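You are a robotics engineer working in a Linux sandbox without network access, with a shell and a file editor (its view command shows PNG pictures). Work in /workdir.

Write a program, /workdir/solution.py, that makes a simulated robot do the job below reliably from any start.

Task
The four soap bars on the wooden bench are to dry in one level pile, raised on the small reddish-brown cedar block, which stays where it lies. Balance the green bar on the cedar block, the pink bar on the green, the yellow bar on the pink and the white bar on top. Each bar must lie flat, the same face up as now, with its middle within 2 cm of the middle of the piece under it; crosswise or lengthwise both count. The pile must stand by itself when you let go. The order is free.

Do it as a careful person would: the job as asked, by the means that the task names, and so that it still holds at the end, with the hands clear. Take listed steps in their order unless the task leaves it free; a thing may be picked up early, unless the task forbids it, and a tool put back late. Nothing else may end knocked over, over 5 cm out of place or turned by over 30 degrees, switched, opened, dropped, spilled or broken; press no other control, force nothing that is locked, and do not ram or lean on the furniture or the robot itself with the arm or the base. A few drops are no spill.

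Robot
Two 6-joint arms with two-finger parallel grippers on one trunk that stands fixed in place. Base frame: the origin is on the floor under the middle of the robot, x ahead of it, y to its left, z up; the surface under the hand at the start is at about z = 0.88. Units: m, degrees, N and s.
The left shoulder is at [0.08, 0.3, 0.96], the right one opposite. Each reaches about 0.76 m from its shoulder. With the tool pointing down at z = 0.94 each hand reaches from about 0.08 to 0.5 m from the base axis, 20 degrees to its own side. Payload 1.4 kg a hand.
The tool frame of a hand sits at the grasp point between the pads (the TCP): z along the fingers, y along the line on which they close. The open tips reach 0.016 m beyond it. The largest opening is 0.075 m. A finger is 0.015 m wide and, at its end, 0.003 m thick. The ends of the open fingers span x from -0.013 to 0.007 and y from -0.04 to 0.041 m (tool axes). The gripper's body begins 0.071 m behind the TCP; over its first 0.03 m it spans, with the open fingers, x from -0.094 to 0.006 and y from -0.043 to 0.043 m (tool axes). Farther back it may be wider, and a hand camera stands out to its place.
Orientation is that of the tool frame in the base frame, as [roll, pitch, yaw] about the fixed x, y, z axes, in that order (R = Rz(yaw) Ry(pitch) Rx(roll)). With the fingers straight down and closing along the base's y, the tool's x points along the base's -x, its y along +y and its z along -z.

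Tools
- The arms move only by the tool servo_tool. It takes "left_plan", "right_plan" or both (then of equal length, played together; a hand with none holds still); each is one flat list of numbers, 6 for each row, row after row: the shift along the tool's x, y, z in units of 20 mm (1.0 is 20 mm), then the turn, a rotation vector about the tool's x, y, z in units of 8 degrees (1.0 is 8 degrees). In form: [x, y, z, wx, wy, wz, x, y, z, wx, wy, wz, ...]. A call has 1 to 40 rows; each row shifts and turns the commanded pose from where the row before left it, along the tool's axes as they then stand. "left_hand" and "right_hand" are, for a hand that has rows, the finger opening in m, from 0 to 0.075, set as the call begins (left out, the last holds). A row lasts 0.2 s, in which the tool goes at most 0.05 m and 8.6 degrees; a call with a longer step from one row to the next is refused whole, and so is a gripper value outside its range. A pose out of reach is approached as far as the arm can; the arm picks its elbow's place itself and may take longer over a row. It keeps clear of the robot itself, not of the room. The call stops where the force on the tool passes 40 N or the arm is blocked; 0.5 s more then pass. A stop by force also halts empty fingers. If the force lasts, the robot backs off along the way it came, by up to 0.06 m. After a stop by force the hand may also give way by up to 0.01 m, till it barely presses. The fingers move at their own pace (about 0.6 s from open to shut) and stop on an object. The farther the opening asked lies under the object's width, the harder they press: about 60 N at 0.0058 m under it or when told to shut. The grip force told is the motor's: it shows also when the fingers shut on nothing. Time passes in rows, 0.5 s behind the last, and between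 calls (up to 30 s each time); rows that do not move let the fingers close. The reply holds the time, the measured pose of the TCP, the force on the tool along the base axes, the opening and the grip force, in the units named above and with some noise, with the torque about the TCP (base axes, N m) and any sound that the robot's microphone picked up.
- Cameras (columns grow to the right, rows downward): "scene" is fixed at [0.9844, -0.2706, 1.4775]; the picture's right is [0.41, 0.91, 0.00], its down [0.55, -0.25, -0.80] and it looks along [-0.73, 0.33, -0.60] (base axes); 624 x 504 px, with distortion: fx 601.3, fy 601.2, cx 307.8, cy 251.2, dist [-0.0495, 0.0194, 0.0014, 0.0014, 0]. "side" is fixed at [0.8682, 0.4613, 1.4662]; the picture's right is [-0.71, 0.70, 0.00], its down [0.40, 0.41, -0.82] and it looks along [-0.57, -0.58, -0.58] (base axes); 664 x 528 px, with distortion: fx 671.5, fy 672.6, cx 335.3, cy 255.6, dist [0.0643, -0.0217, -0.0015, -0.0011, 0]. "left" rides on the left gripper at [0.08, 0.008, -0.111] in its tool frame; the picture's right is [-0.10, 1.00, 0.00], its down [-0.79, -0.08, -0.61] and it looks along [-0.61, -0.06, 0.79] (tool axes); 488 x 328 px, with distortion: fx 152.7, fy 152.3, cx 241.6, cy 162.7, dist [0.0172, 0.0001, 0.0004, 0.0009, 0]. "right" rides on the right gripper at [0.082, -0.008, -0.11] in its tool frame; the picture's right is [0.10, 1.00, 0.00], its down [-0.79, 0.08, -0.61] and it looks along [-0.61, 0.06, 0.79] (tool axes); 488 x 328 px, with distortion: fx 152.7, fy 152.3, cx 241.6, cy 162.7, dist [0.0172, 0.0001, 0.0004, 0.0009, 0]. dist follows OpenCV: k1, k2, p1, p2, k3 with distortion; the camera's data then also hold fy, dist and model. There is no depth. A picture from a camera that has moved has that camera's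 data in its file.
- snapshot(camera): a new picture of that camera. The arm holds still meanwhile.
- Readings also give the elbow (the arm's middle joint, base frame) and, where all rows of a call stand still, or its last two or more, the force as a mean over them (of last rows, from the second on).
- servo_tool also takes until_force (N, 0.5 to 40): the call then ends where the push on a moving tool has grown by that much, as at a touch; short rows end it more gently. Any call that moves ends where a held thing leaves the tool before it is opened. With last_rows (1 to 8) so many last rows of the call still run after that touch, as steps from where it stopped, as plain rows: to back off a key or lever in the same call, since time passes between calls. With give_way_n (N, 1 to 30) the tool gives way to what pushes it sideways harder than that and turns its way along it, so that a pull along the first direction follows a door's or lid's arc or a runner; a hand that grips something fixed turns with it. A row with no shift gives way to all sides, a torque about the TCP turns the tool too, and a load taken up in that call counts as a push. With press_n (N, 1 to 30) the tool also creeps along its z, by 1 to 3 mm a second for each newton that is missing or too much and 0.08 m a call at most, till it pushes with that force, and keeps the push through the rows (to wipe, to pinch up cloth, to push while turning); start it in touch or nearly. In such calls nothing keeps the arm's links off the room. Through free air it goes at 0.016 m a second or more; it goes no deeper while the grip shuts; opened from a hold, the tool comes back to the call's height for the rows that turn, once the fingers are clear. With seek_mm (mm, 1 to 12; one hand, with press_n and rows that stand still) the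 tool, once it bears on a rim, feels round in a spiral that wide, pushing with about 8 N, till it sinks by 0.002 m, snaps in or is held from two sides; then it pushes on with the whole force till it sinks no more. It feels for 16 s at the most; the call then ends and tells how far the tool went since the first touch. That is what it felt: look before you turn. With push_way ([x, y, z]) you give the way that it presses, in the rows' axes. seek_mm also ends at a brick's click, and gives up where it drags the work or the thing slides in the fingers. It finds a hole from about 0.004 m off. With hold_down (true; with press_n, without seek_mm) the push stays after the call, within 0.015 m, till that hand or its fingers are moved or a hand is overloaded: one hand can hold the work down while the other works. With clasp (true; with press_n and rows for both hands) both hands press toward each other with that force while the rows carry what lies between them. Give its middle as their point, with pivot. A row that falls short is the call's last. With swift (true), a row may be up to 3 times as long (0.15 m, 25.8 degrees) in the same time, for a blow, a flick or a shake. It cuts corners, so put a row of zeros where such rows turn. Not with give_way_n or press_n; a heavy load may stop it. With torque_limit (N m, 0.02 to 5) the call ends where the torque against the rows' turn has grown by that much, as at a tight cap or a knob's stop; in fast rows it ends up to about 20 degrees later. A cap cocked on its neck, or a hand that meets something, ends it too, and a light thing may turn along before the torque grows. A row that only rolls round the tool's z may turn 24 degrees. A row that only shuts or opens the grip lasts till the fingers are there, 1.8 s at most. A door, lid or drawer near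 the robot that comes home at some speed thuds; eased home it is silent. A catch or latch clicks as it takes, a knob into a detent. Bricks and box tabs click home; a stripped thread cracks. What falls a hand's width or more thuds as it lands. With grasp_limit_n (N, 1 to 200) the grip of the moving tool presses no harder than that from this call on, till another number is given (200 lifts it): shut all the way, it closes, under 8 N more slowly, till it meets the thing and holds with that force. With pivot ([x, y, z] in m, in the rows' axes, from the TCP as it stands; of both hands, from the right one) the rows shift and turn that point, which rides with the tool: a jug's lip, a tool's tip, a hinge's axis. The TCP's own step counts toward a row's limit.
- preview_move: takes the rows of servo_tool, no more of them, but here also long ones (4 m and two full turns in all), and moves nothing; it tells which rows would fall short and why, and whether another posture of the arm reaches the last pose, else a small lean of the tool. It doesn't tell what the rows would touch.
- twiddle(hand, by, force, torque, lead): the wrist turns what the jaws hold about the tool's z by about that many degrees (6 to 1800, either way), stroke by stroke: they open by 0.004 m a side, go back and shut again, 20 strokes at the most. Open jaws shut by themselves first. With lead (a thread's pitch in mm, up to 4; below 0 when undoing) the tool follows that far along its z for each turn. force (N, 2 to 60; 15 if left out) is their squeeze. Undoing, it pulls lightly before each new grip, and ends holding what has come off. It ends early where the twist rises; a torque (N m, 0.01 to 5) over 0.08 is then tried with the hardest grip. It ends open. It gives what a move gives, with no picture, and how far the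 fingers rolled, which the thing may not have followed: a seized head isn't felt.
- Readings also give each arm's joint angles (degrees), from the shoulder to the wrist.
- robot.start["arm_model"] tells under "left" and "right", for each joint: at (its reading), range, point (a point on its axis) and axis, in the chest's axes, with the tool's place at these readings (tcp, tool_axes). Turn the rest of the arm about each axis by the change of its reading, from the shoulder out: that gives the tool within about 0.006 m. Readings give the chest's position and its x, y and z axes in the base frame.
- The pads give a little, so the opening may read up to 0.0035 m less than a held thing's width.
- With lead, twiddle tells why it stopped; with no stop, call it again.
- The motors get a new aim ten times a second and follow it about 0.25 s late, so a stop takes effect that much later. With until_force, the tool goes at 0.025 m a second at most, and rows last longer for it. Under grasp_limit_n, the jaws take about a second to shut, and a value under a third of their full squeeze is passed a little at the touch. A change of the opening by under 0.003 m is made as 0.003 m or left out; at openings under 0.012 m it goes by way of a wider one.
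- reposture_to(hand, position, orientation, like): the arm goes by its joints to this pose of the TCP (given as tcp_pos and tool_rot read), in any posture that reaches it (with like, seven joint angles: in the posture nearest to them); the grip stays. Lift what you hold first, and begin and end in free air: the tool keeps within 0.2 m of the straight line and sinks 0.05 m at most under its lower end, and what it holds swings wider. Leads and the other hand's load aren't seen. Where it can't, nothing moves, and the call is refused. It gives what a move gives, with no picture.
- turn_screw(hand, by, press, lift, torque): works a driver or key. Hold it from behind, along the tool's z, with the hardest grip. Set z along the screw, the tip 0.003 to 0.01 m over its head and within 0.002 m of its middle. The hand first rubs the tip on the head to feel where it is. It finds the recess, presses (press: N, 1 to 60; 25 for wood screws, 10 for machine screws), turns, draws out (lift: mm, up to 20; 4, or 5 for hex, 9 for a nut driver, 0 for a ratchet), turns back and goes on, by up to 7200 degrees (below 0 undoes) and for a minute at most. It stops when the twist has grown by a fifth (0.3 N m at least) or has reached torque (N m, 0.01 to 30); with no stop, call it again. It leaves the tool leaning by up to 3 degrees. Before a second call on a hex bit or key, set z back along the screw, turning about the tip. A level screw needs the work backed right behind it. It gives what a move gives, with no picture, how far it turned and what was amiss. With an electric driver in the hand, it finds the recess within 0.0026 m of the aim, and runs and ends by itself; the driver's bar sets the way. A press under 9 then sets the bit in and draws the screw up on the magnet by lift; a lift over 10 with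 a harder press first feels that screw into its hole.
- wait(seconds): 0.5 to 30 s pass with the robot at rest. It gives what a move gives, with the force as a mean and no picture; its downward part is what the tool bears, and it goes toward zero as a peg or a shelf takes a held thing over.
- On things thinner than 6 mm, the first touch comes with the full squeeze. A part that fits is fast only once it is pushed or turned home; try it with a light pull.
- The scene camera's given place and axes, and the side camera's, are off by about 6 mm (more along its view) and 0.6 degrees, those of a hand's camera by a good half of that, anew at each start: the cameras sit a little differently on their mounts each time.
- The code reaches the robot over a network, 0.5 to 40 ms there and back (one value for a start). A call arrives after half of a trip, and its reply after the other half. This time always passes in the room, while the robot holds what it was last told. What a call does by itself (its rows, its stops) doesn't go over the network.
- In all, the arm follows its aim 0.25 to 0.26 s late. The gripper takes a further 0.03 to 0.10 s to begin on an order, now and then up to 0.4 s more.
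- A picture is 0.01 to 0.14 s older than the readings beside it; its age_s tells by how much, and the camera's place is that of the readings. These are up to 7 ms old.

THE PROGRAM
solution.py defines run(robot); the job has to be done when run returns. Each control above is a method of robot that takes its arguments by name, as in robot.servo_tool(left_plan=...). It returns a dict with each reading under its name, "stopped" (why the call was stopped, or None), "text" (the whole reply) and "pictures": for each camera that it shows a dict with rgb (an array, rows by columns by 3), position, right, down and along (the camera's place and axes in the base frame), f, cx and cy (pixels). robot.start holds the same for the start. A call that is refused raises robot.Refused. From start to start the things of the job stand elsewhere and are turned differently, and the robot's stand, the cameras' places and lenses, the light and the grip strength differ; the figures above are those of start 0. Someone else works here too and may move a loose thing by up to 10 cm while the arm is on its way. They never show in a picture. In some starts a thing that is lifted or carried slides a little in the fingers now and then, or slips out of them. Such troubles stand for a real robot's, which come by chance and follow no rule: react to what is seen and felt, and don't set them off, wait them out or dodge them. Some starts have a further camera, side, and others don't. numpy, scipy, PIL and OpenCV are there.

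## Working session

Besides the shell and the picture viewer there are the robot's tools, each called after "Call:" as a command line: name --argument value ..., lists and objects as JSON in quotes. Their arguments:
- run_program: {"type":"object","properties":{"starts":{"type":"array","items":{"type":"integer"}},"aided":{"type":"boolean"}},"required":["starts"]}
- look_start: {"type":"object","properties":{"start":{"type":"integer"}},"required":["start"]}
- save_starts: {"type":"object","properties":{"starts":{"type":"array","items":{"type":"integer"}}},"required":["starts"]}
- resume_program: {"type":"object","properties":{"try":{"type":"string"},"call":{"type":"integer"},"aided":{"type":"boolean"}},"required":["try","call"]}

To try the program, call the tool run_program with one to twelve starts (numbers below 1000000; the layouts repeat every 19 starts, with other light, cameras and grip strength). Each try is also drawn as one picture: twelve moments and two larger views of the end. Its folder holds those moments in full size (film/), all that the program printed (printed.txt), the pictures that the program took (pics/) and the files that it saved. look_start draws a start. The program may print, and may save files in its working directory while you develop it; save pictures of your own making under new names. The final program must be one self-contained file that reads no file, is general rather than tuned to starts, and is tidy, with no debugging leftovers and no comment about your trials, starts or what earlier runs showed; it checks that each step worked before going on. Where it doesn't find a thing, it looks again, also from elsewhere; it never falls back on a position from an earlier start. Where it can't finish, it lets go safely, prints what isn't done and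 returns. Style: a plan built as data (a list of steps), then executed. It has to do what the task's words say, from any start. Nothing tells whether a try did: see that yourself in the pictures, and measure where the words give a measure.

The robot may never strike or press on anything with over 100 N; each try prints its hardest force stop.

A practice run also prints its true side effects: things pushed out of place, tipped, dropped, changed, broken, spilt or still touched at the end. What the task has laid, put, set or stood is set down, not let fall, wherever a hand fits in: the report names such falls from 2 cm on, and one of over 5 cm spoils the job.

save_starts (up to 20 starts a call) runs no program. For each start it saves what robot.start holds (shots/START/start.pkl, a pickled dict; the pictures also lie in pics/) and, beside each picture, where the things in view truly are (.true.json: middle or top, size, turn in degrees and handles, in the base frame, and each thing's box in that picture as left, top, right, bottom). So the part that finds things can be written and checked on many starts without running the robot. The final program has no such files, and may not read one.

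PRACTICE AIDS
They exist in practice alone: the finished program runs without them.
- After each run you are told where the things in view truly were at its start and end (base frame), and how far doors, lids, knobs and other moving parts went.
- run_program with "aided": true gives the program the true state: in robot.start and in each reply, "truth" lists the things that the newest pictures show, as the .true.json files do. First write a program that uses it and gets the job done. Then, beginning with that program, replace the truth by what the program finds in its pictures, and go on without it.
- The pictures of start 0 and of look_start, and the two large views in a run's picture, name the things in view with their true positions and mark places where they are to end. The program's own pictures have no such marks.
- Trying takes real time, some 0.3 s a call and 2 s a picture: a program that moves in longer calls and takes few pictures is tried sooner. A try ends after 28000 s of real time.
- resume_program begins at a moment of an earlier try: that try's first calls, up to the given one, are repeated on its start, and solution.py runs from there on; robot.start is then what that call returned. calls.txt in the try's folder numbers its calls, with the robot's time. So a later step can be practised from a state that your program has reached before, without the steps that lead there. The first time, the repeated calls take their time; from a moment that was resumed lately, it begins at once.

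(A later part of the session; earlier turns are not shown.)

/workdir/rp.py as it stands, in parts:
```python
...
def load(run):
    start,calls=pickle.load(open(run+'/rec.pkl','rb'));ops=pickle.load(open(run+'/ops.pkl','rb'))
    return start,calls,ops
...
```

View /workdir/m.png

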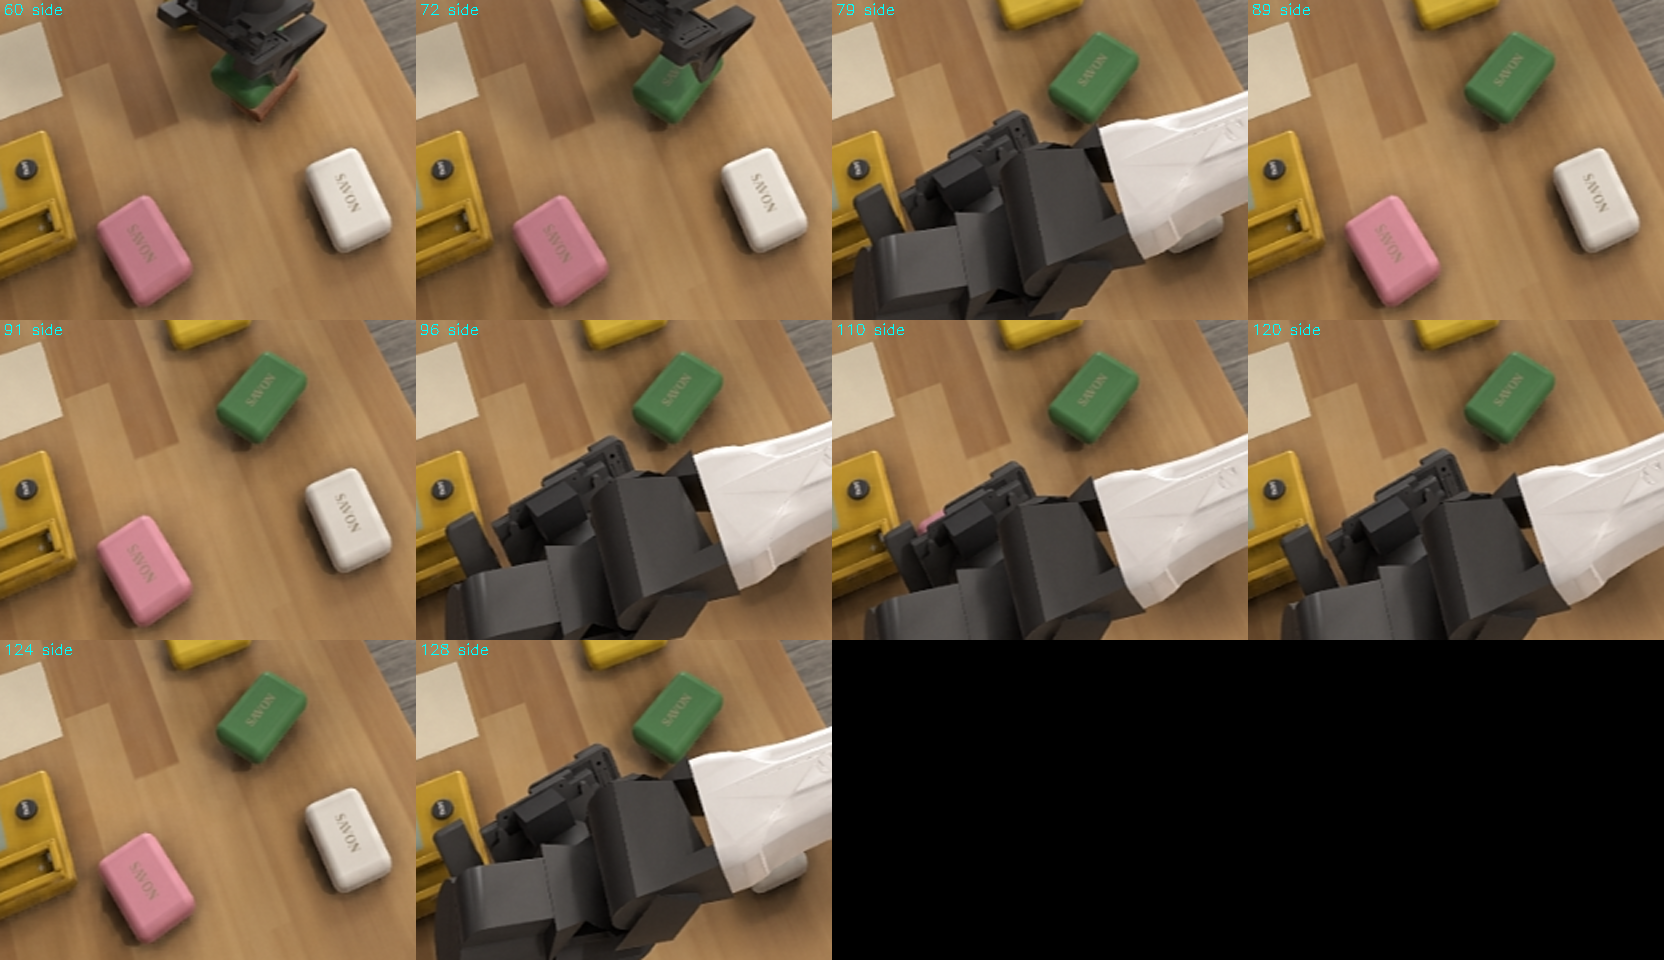

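View /workdir/m2.png

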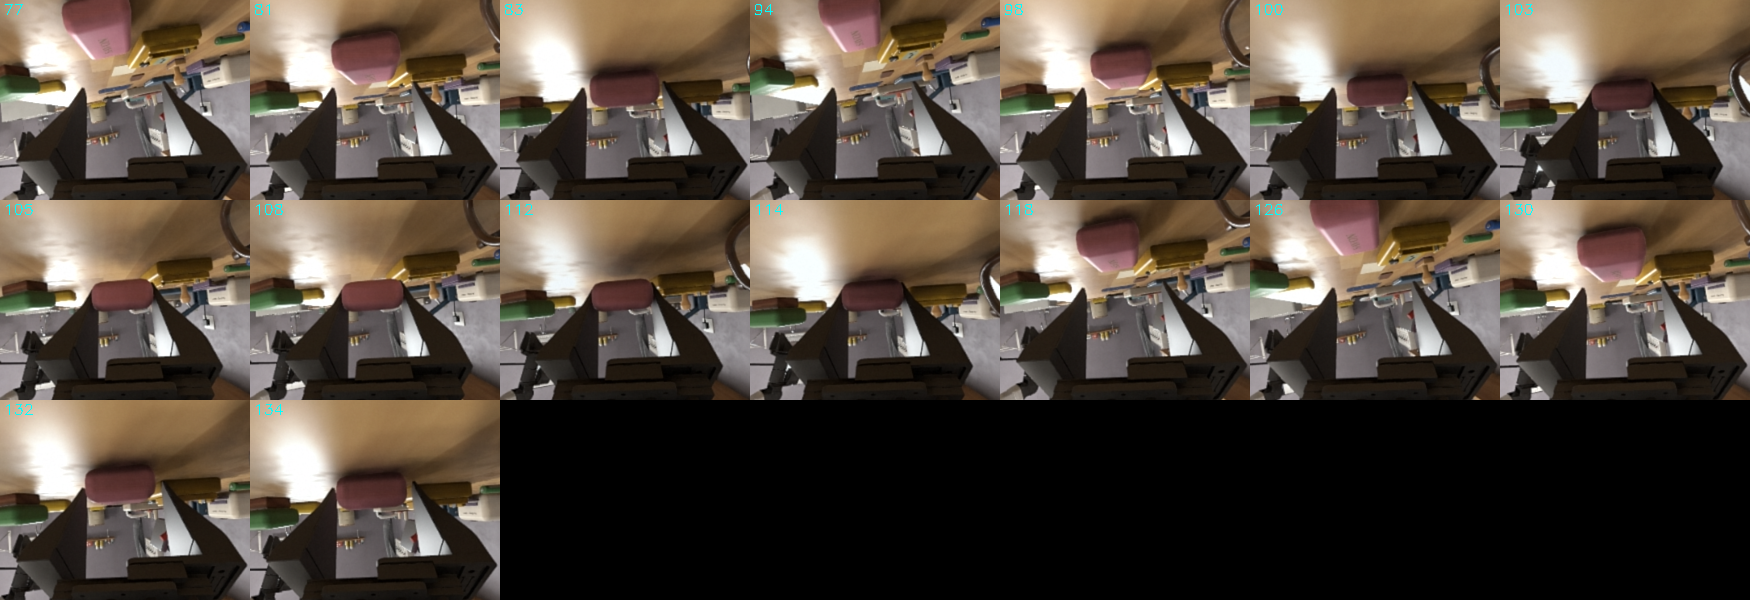

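```bash
cd /workdir && sed -n 1290,1645p solution.py
```

```text
        self.sag += behind

    def above(self, posture):
        """How much higher the tool is than in a posture."""
        return self.world.tool(self.hand)[2, 3] - forward(self.hand, posture)[2, 3]

    def aside(self, posture):
        """How far the tool is from the line down to a posture, a degree counting as a millimetre."""
        on_line = forward(self.hand, raised(self.hand, posture, self.above(posture)))
        error = untwist(inv(self.world.tool(self.hand)) @ on_line)
        return max(norm(error[:3]), 0.001 * norm(error[3:]) / DEG)

    def approach(self, posture, height, free=True):
        """Go to a height over a near posture; free tells that nothing will be touched there."""
        self.follow([raised(self.hand, posture, height)], 0.008, learn=free)

    def rise(self, height):
        self.follow([raised(self.hand, self.world.posture(self.hand), height)], 0.012)

    def set_jaws(self, opening, **options):
        self.opening = opening
        self.serve(np.zeros((5, 6)), **options)

    def headroom(self, posture):
        """By how much a posture must be raised for hand and load to pass over everything."""
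        body = hand_points(WIDE_OPEN)
        if self.world.holder == self.hand:
            body = np.vstack([body, carry(self.world.places[self.world.held], underside(self.world.held))])
        clutter = cv2.dilate(self.world.clutter(), np.ones((7, 7)))
        margin = 0.016 if len(self.world.places) == len(PIECES) else 0.042  # a lost bar may lie on top of a piece
        height = 0.0
        for _ in range(4):
            points = carry(forward(self.hand, raised(self.hand, posture, height)), body)
            floor = BENCH + np.where((clutter[cells(points)] > 0) & (points[:, 0] > PAST_EDGE), 0.055, 0.04)
            for name, pose in self.world.resting().items():
                level = np.c_[points[:, :2], np.full(len(points), pose[2, 3])]
                near = distance_to(name, pose, level) < 0.03
                floor[near] = np.maximum(floor[near], corners(name, pose)[:, 2].max() + margin)
            height += max(0.0, (floor - points[:, 2]).max())
        return min(height, 0.2)

    def travel(self, goal):
        """Go to a posture, or over it if it is low, passing over what lies on the way."""
        start, goal = self.world.posture(self.hand), self.reachable(goal)
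        pace = 0.022 if self.world.holder == self.hand else 0.03
        tools = np.array([forward(self.hand, q)[:3, 3] for q in np.linspace(start, goal, 9)])
        length = norm(np.diff(tools, axis=0), axis=1).sum()
        count = 1 + int(max(length / (0.7 * pace), np.abs(goal - start).max() / (5 * DEG)))
        line = np.linspace(start, goal, count + 1)
        needed = np.array([self.headroom(q) for q in line])
        steps = np.abs(np.arange(count + 1) - np.arange(count + 1)[:, None])
        heights = (needed - 0.7 * pace * np.maximum(steps - 1, 0)).max(1)
        if heights[0] > 0.006:
            self.rise(heights[0])
        self.follow([raised(self.hand, q, height) for q, height in zip(line[1:], heights[1:])], pace)


# ---------------------------------------------------------------- the job

GRIP_FORCE = 30
PARKED = np.array([40, -15, 112, 66, 0, 0]) * DEG
# Places to look from: x, y toward the hand's own side, and the hand's yaw and tilt.
LOOKOUTS = ((0.42, 0.14, -25, 15), (0.36, 0.28, 0, 10), (0.50, 0.05, -20, 30), (0.36, 0.05, -50, 10),
            (0.52, 0.28, 0, 30))
MOST_PLANS, MOST_FAILURES = 20, 8


class Worker:
    """Looks at the bench and carries out the steps of a plan."""

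    def __init__(self, robot):
        self.robot, self.world = robot, World(robot.start)
        self.arms = {hand: Arm(robot, self.world, hand) for hand in HANDS}
        self.fixed = [camera for camera in FIXED_CAMERAS if camera in robot.start["pictures"]]
        self.parked = set()
        self.step = None  # the step that was begun last
        self.failed = []  # the steps that went wrong other than by a slip
        self.sightings = {}  # the best merit of each piece since the hand last set out

    def look(self, *cameras):
        for camera in cameras:
            view = View(camera, self.robot.snapshot(camera=camera)["pictures"][camera])
            for name, score in self.world.see(view).items():
                self.sightings[name] = max(score, self.sightings.get(name, 0))

    def park(self, hand):
        if hand not in self.parked:
            self.arms[hand].travel(PARKED * (HANDS[hand], 1, 1, 1, 1, 1))
            self.parked.add(hand)

    def use(self, hand):
        """The arm of that hand, with the other one out of its way."""
        for other in HANDS.keys() - {hand}:
            self.park(other)
        self.parked.discard(hand)
        return self.arms[hand]

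    def look_from(self, hand, lookout):
        x, y, yaw, tilt = lookout
        arm, side = self.use(hand), HANDS[hand]
        arm.travel(arm.posture_for(frame(pointing(side * yaw * DEG, tilt * DEG), (x, side * y, BENCH + 0.14))))
        self.look(hand)

    def get_ready(self):
        """Lift the hands over the bench, and get to know the cameras, the arms and the pieces."""
        for camera in self.fixed:
            self.world.see(View(camera, self.robot.start["pictures"][camera]))
        for hand, arm in self.arms.items():
            arm.follow([arm.posture_for(shift(-0.02, 0, 0.1) @ self.world.tool(hand))], 0.025)
            self.park(hand)
        self.look(*self.fixed)
        for hand in HANDS:
            self.look_from(hand, LOOKOUTS[0])

    def unsure(self, level):
        return [name for name in PIECES if not self.world.trusted(name, level)]

    def survey(self, level=FAIR):
        """Tell whether every piece is found: with the fixed cameras, and if need be from one lookout after another."""
        for _ in range(3):
            self.sightings = {}
            self.look(*self.fixed)
            for name, score in self.sightings.items():
                if score < SEEN:
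                    self.world.doubt(name)
            if not self.unsure(SURE):
                break
        for count, (lookout, hand) in enumerate(itertools.product(LOOKOUTS, HANDS)):
            if self.unsure(SURE if count < 2 else level):
                self.look_from(hand, lookout)
        if self.unsure(SEEN):
            print("Not found: " + ", ".join(self.unsure(SEEN)) + ".")
        elif self.step is None and not self.unsure(FAIR):
            self.world.note_fixtures()
        return not self.unsure(SEEN)

    def grasp_posture(self, step):
        """The posture for a step's grip, if that still suits the bar as it now lies."""
        pose = self.world.pose(step.bar)
        if pose[:3, 0] @ step.start[:3, 0] < 0:
            pose = pose @ frame(rot_z(np.pi))
        poses = {**self.world.poses(), step.bar: pose}
        if (apart(pose, step.start) > 0.025 or pose[:3, 0] @ step.start[:3, 0] < np.cos(20 * DEG)
                or Planner(self.world, LEAST).pick_cost(step.bar, step.hand, step.grip, poses) == np.inf):
            raise Setback(f"the {step.bar} bar does not lie as planned")
        return inverse(step.hand, tool_at(step.bar, pose, step.grip))

    def hover_to_take(self, step):
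        """Bring the open hand over a bar, and line it up by sight."""
        arm = self.use(step.hand)
        arm.opening = step.grip.opening
        arm.travel(raised(step.hand, self.grasp_posture(step), 0.055))
        self.world.loosen(step.bar, (0.002, 0.002, 0, 0, 0, 2 * DEG))
        self.sightings = {}
        self.look(step.hand, *self.fixed)
        for height in (0.034, 0.030, 0.027, 0.027):
            arm.approach(self.grasp_posture(step), height)
            self.look(step.hand)
            if self.sightings.get(step.bar, 0) > SEEN and arm.aside(self.grasp_posture(step)) < 0.003:
                break
        if self.sightings.get(step.bar, 0) <= SEEN:
            raise Setback(f"the {step.bar} bar is not to be seen under the hand")
        if arm.aside(self.grasp_posture(step)) > 0.005:
            raise Setback(f"the hand did not get over the {step.bar} bar")
        if step.action == ("pile" if step.bar in self.world.upside_down() else "turn"):
            raise Setback(f"the {step.bar} bar lies on its other face")

    def take(self, step):
        """Lower the fingers round a bar, shut them on it and lift it."""
        arm, world = self.arms[step.hand], self.world
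        arm.approach(self.grasp_posture(step), 0.001, free=False)
        for last in (False, False, True):
            self.look(step.hand)
            posture = self.grasp_posture(step)
            height = arm.above(posture)
            if last or height > 0.013 or -0.003 < height < 0.0025 and arm.aside(posture) < 0.004:
                break
            arm.learn(np.zeros(6), arm.way)
            arm.approach(posture, 0, free=False)
        if height > 0.006 or arm.aside(posture) > 0.007:
            raise Setback(f"the fingers did not get round the {step.bar} bar")
        arm.set_jaws(0.0, grasp_limit_n=GRIP_FORCE)
        if abs(world.widths[step.hand] - BAR_WIDTH) > 0.006:
            raise Setback(f"the fingers did not shut on the {step.bar} bar")
        world.attach(step.bar, step.hand, step.grip.lean != 0)
        self.look(step.hand)
        arm.rise(0.042)
        self.look(step.hand)

    def goal_for(self, step, goal):
        """The goal brought up to date; another one if the bar's place in the fingers rules it out."""
        poses, hold = self.world.poses(), (step.bar, step.hand, self.world.places[step.bar], step.grip.opening)
        below = list(PIECES[:PIECES.index(step.bar)]) if step.onto else []
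        if step.onto:
            if piled(self.world.resting(), 0.015) != below:
                raise Setback("the pile is not as it was")
            goal = pile_goal(step.bar, poses, yaw_of(goal))
        for option in (goal, goal @ frame(rot_z(np.pi))):
            if Planner(self.world, LEAST).place_cost(*hold, option, poses, below) < np.inf:
                return option
        planner = Planner(self.world, TIGHT if step.onto and len(self.failed) < 2 else ASKEW)
        goal = (planner.best_on_pile(*hold, poses)[1] if step.onto
                else planner.best_on_bench(*hold, poses, planner.free_spots(step.bar, poses)))
        if goal is None:
            raise Setback(f"the {step.bar} bar cannot be set down as it is held")
        return goal

    def posture_to_put(self, step, goal):
        return inverse(step.hand, goal @ inv(self.world.places[step.bar]))

    def hover_to_put(self, step):
        """Carry the held bar over its goal, line it up by sight, and tell that goal."""
        arm, goal = self.arms[step.hand], self.goal_for(step, step.goal)
        arm.travel(raised(step.hand, self.posture_to_put(step, goal), 0.025))
        self.sightings = {}
        self.look(step.hand, *self.fixed)
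        for height in (0.014, 0.010, 0.007, 0.007, 0.007, None):
            goal = self.goal_for(step, goal)
            posture = self.posture_to_put(step, goal)
            if height is None or arm.aside(posture) < 0.002 and arm.above(posture) < 0.018:
                break
            if arm.aside(posture) > 0.02:
                arm.travel(raised(step.hand, posture, 0.025))
            else:
                arm.approach(posture, height)
            self.look(step.hand)
        if self.sightings.get(step.onto, 1) < 0.2:
            raise Setback(f"the {step.onto} piece is not to be seen under the {step.bar} bar")
        if arm.aside(posture) > 0.006:
            raise Setback(f"the {step.bar} bar did not get over its place")
        return goal

    def put(self, step):
        """Lower the held bar onto its goal till it rests, let go, and see that it stays there."""
        arm, world, goal = self.arms[step.hand], self.world, self.hover_to_put(step)
        height = arm.above(self.posture_to_put(step, goal))
        for depth in (0.002, 0.004, 0.006):
            arm.approach(self.posture_to_put(step, goal), -depth, free=False)
            self.look(step.hand)
            before, height = height, arm.above(self.posture_to_put(step, goal))
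            if height < 0.001 or height > before - 0.001:
                break
        if height > 0.006:
            raise Setback(f"the {step.bar} bar did not get down to its place")
        arm.set_jaws(step.grip.opening)
        world.detach(lowest_of(step.bar, goal))
        arm.rise(0.05)
        if stands(goal):
            self.check_toppled(step)
            return
        self.sightings = {}
        self.look(step.hand, *self.fixed)
        if self.sightings.get(step.bar, 1) < 0.2 or norm(world.pose(step.bar)[:3, 3] - goal[:3, 3]) > CENTRED:
            raise Setback(f"the {step.bar} bar has not stayed where it was laid")

    def lay_down(self, step):
        """Grip a standing bar by its faces, lean it past its balance and let go."""
        arm, posture = self.arms[step.hand], self.grasp_posture(step)
        tool = forward(step.hand, posture)
        lean = untwist(inv(tool) @ step.goal @ inv(step.start) @ tool)
        arm.approach(posture, 0, free=False)
        arm.set_jaws(0.0, grasp_limit_n=GRIP_FORCE)
        if abs(self.world.widths[step.hand] - 2 * HALF[step.bar][2]) > 0.006:
            raise Setback(f"the fingers did not shut on the {step.bar} bar")
        arm.follow([inverse(step.hand, tool @ twist(share * lean)) for share in (0.25, 0.5, 0.75, 1)], 0.008, False)
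        arm.set_jaws(step.grip.opening)
        self.check_toppled(step)

    def check_toppled(self, step):
        self.world.lose(step.bar)
        self.free_hands()
        if self.survey() and stands(self.world.pose(step.bar)):
            raise Setback(f"the {step.bar} bar still stands")

    def unload(self):
        """Lay the held bar back on the bench; failing that, lower it onto whatever is under it and let go."""
        world, step = self.world, self.step
        with contextlib.suppress(Setback):
            self.put(replace(step, action="shift", goal=lying(step.bar, *step.start[:2, 3], yaw_of(step.start))))
        if world.held:
            arm, pose = self.arms[step.hand], world.pose(step.bar)
            floor = max([BENCH] + [top_of(name, place) for name, place in world.resting().items()
                                   if apart(place, pose) < 0.05])
            with contextlib.suppress(Setback):
                arm.rise(floor - lowest_of(step.bar, pose) - 0.003)
            world.lose(step.bar)

    def free_hands(self):
        """Put down what is held, open the fingers, lift the hands clear and park them."""
        if self.world.held:
            self.unload()
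        for hand in HANDS.keys() - self.parked:
            arm = self.arms[hand]
            if arm.opening == 0:
                arm.set_jaws(0.068)
            arm.rise(arm.headroom(self.world.posture(hand)) + 0.01)
            arm.opening = WIDE_OPEN
            self.park(hand)

    def carry_out(self, plan):
        for self.step in plan:
            try:
                self.hover_to_take(self.step)
                if self.step.action == "lay":
                    self.lay_down(self.step)
                else:
                    self.take(self.step)
                    self.put(self.step)
            except Slip:
                raise
            except Setback:
                self.failed.append(self.step)
                self.world.doubt(self.step.bar)
                raise

    def undone(self):
        """The bars that are not seen to lie on the pile as the task asks."""
        standing = [name for name in piled(self.world.resting(), 0.02) if self.world.trusted(name, SEEN)]
        return [bar for bar in BARS if bar not in standing or bar in self.world.upside_down()]

    def find_plan(self):
        """The steps that remain.  If there are none though bars are loose, these are looked at anew from all sides."""
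        self.free_hands()
        plan = make_plan(self.world, self.failed) if self.survey() else []
        if plan or not self.undone():
            return plan
        for bar in self.undone():
            self.world.doubt(bar)
        for hand in HANDS:
            self.look_from(hand, LOOKOUTS[0])
        self.free_hands()
        return make_plan(self.world, self.failed) if self.survey(SURE) else []

    def build(self):
        """Plan and work, and plan anew after each setback, till the pile stands or nothing more can be done."""
        with contextlib.suppress(Setback):
            self.get_ready()
        for _ in range(MOST_PLANS):
            try:
                plan = self.find_plan()
                if not plan or len(self.failed) >= MOST_FAILURES:
                    return
                self.carry_out(plan)
            except Setback as setback:
                print(f"Setback: {setback}.")


def run(robot):
    worker = Worker(robot)
    try:
        worker.build()
    finally:
        with contextlib.suppress(Setback):
            worker.free_hands()
    undone = worker.undone()
    print("Not in place on the pile: " + ", ".join(undone) + "." if undone else "The four bars stand on the block.")
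```

```bash
cd /workdir && cat > faces.py <<'E'
import glob,json,cv2,numpy as np
B={1:(.461,-.017),2:(.584,.098),3:(.491,-.081),4:(.501,.052),5:(.557,-.001),6:(.527,-.023),7:(.506,-.085),8:(.446,-.057),9:(.522,.071),10:(.553,.024),11:(.547,-.041),12:(.589,.019),13:(.568,-.007),14:(.454,.042),15:(.554,-.03),16:(.586,.095),17:(.602,.029),18:(.473,.137),19:(.471,.035)}
def mask(h,c):
    H,S,V=[h[...,i].astype(int) for i in range(3)]
    return {'g':(H>40)&(H<90)&(S>60),'p':((H>155)|(H<4))&(S>45)&(S<170)&(V>90),'y':(H>19)&(H<33)&(S>165)&(V>90)}[c]
cols=[]
for s,(x,y) in B.items():
    d=glob.glob(f'runs/0[34][09]_start{600000+s}')[0]
    best={}
    for f in sorted(glob.glob(d+'/pics/*_side.png')+glob.glob(d+'/pics/*_scene.png')):
        j=json.load(open(f[:-3]+'json'));im=cv2.imread(f)
        for c,zt in(('g',.922),('p',.948),('y',.974)):
            p=np.array([x,y,zt])-j['position'];z=p@j['along'];u=j['cx']+j['f']*(p@j['right'])/z;v=j['cy']+j['f']*(p@j['down'])/z
            r=int(j['f']*.09/z)
            crop=cv2.resize(cv2.getRectSubPix(im,(r,r),(u,v)),(150,150),interpolation=cv2.INTER_CUBIC)
            sc=mask(cv2.cvtColor(crop,cv2.COLOR_BGR2HSV),c)[25:125,25:125].mean()*(1+.0008*r)
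            if sc>best.get(c,(0,))[0]:best[c]=(sc,crop)
    T=[]
    for c in 'gpy':
        t=best[c][1].copy();cv2.putText(t,str(s),(3,14),0,.5,(255,255,0));T.append(t)
    cols.append(np.vstack(T))
cols.append(cols[0]*0)
cv2.imwrite('m.png',np.vstack([np.hstack(cols[:10]),np.hstack(cols[10:])]))
E
python3 faces.py; cat runs/039_start6000*/printed.txt runs/040_start6000*/printed.txt | sed -E 's/(green|pink|yellow|white)/X/' | sort | uniq -c; grep -l slipped runs/039_*/printed.txt runs/040_*/printed.txt | wc -l; echo ---; grep -nE "^(import|from) " solution.py; grep -nE "open\(|\.load|imread|imwrite|pickle|truth|debug|DEBUG" solution.py; grep -nE "print\(" solution.py; md5sum solution.py
```

```text
      2 Setback: the X bar cannot be set down as it is held.
      1 Setback: the X bar does not lie as planned.
      9 Setback: the X bar has slipped out.
      1 Setback: the pile is not as it was.
     19 The four bars stand on the block.
6
---
8:import contextlib
9:import copy
10:import functools
11:import itertools
12:from dataclasses import dataclass, replace
14:import cv2
15:import numpy as np
16:from numpy.linalg import inv, norm
17:from scipy.spatial.transform import Rotation
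816:                or any(self.trusted(other, level) for other in self.load_on(name)))
823:            if name in self.load_on(other):
834:            if (view.resolves(name, pose) and not self.load_on(name)
845:        return SURE if self.load_on(name) else max(FAIR, self.credit(name) + 0.1, (present or 0) + 0.2)
1421:            print("Not found: " + ", ".join(self.unsure(SEEN)) + ".")
1634:                print(f"Setback: {setback}.")
1645:    print("Not in place on the pile: " + ", ".join(undone) + "." if undone else "The four bars stand on the block.")
5583035a5c6c5e7ac8cb8881de832b9b  solution.py
```

View /workdir/m.png

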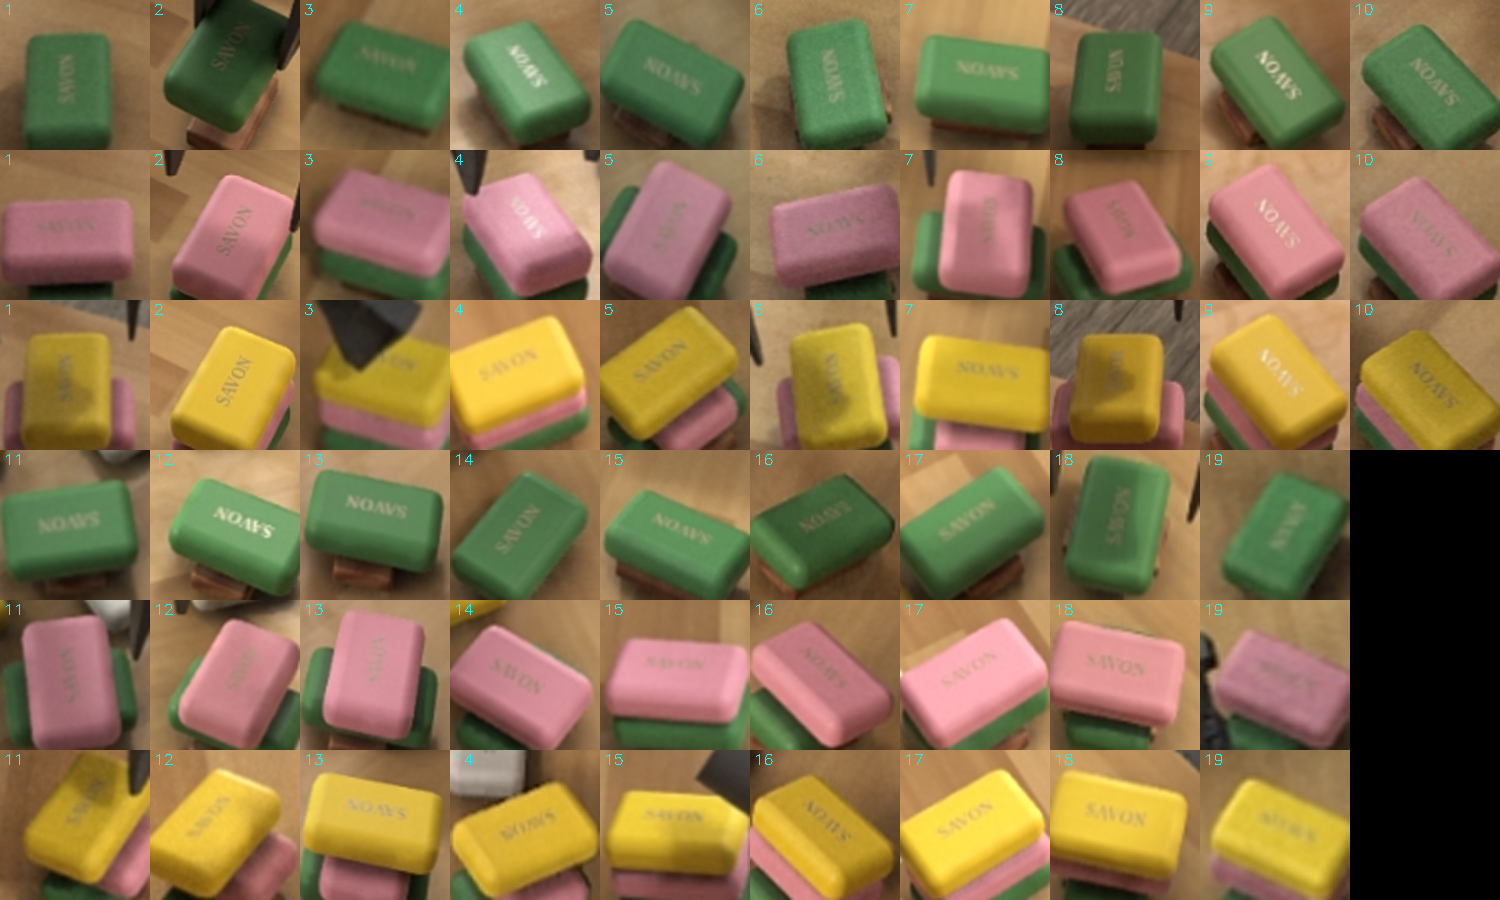

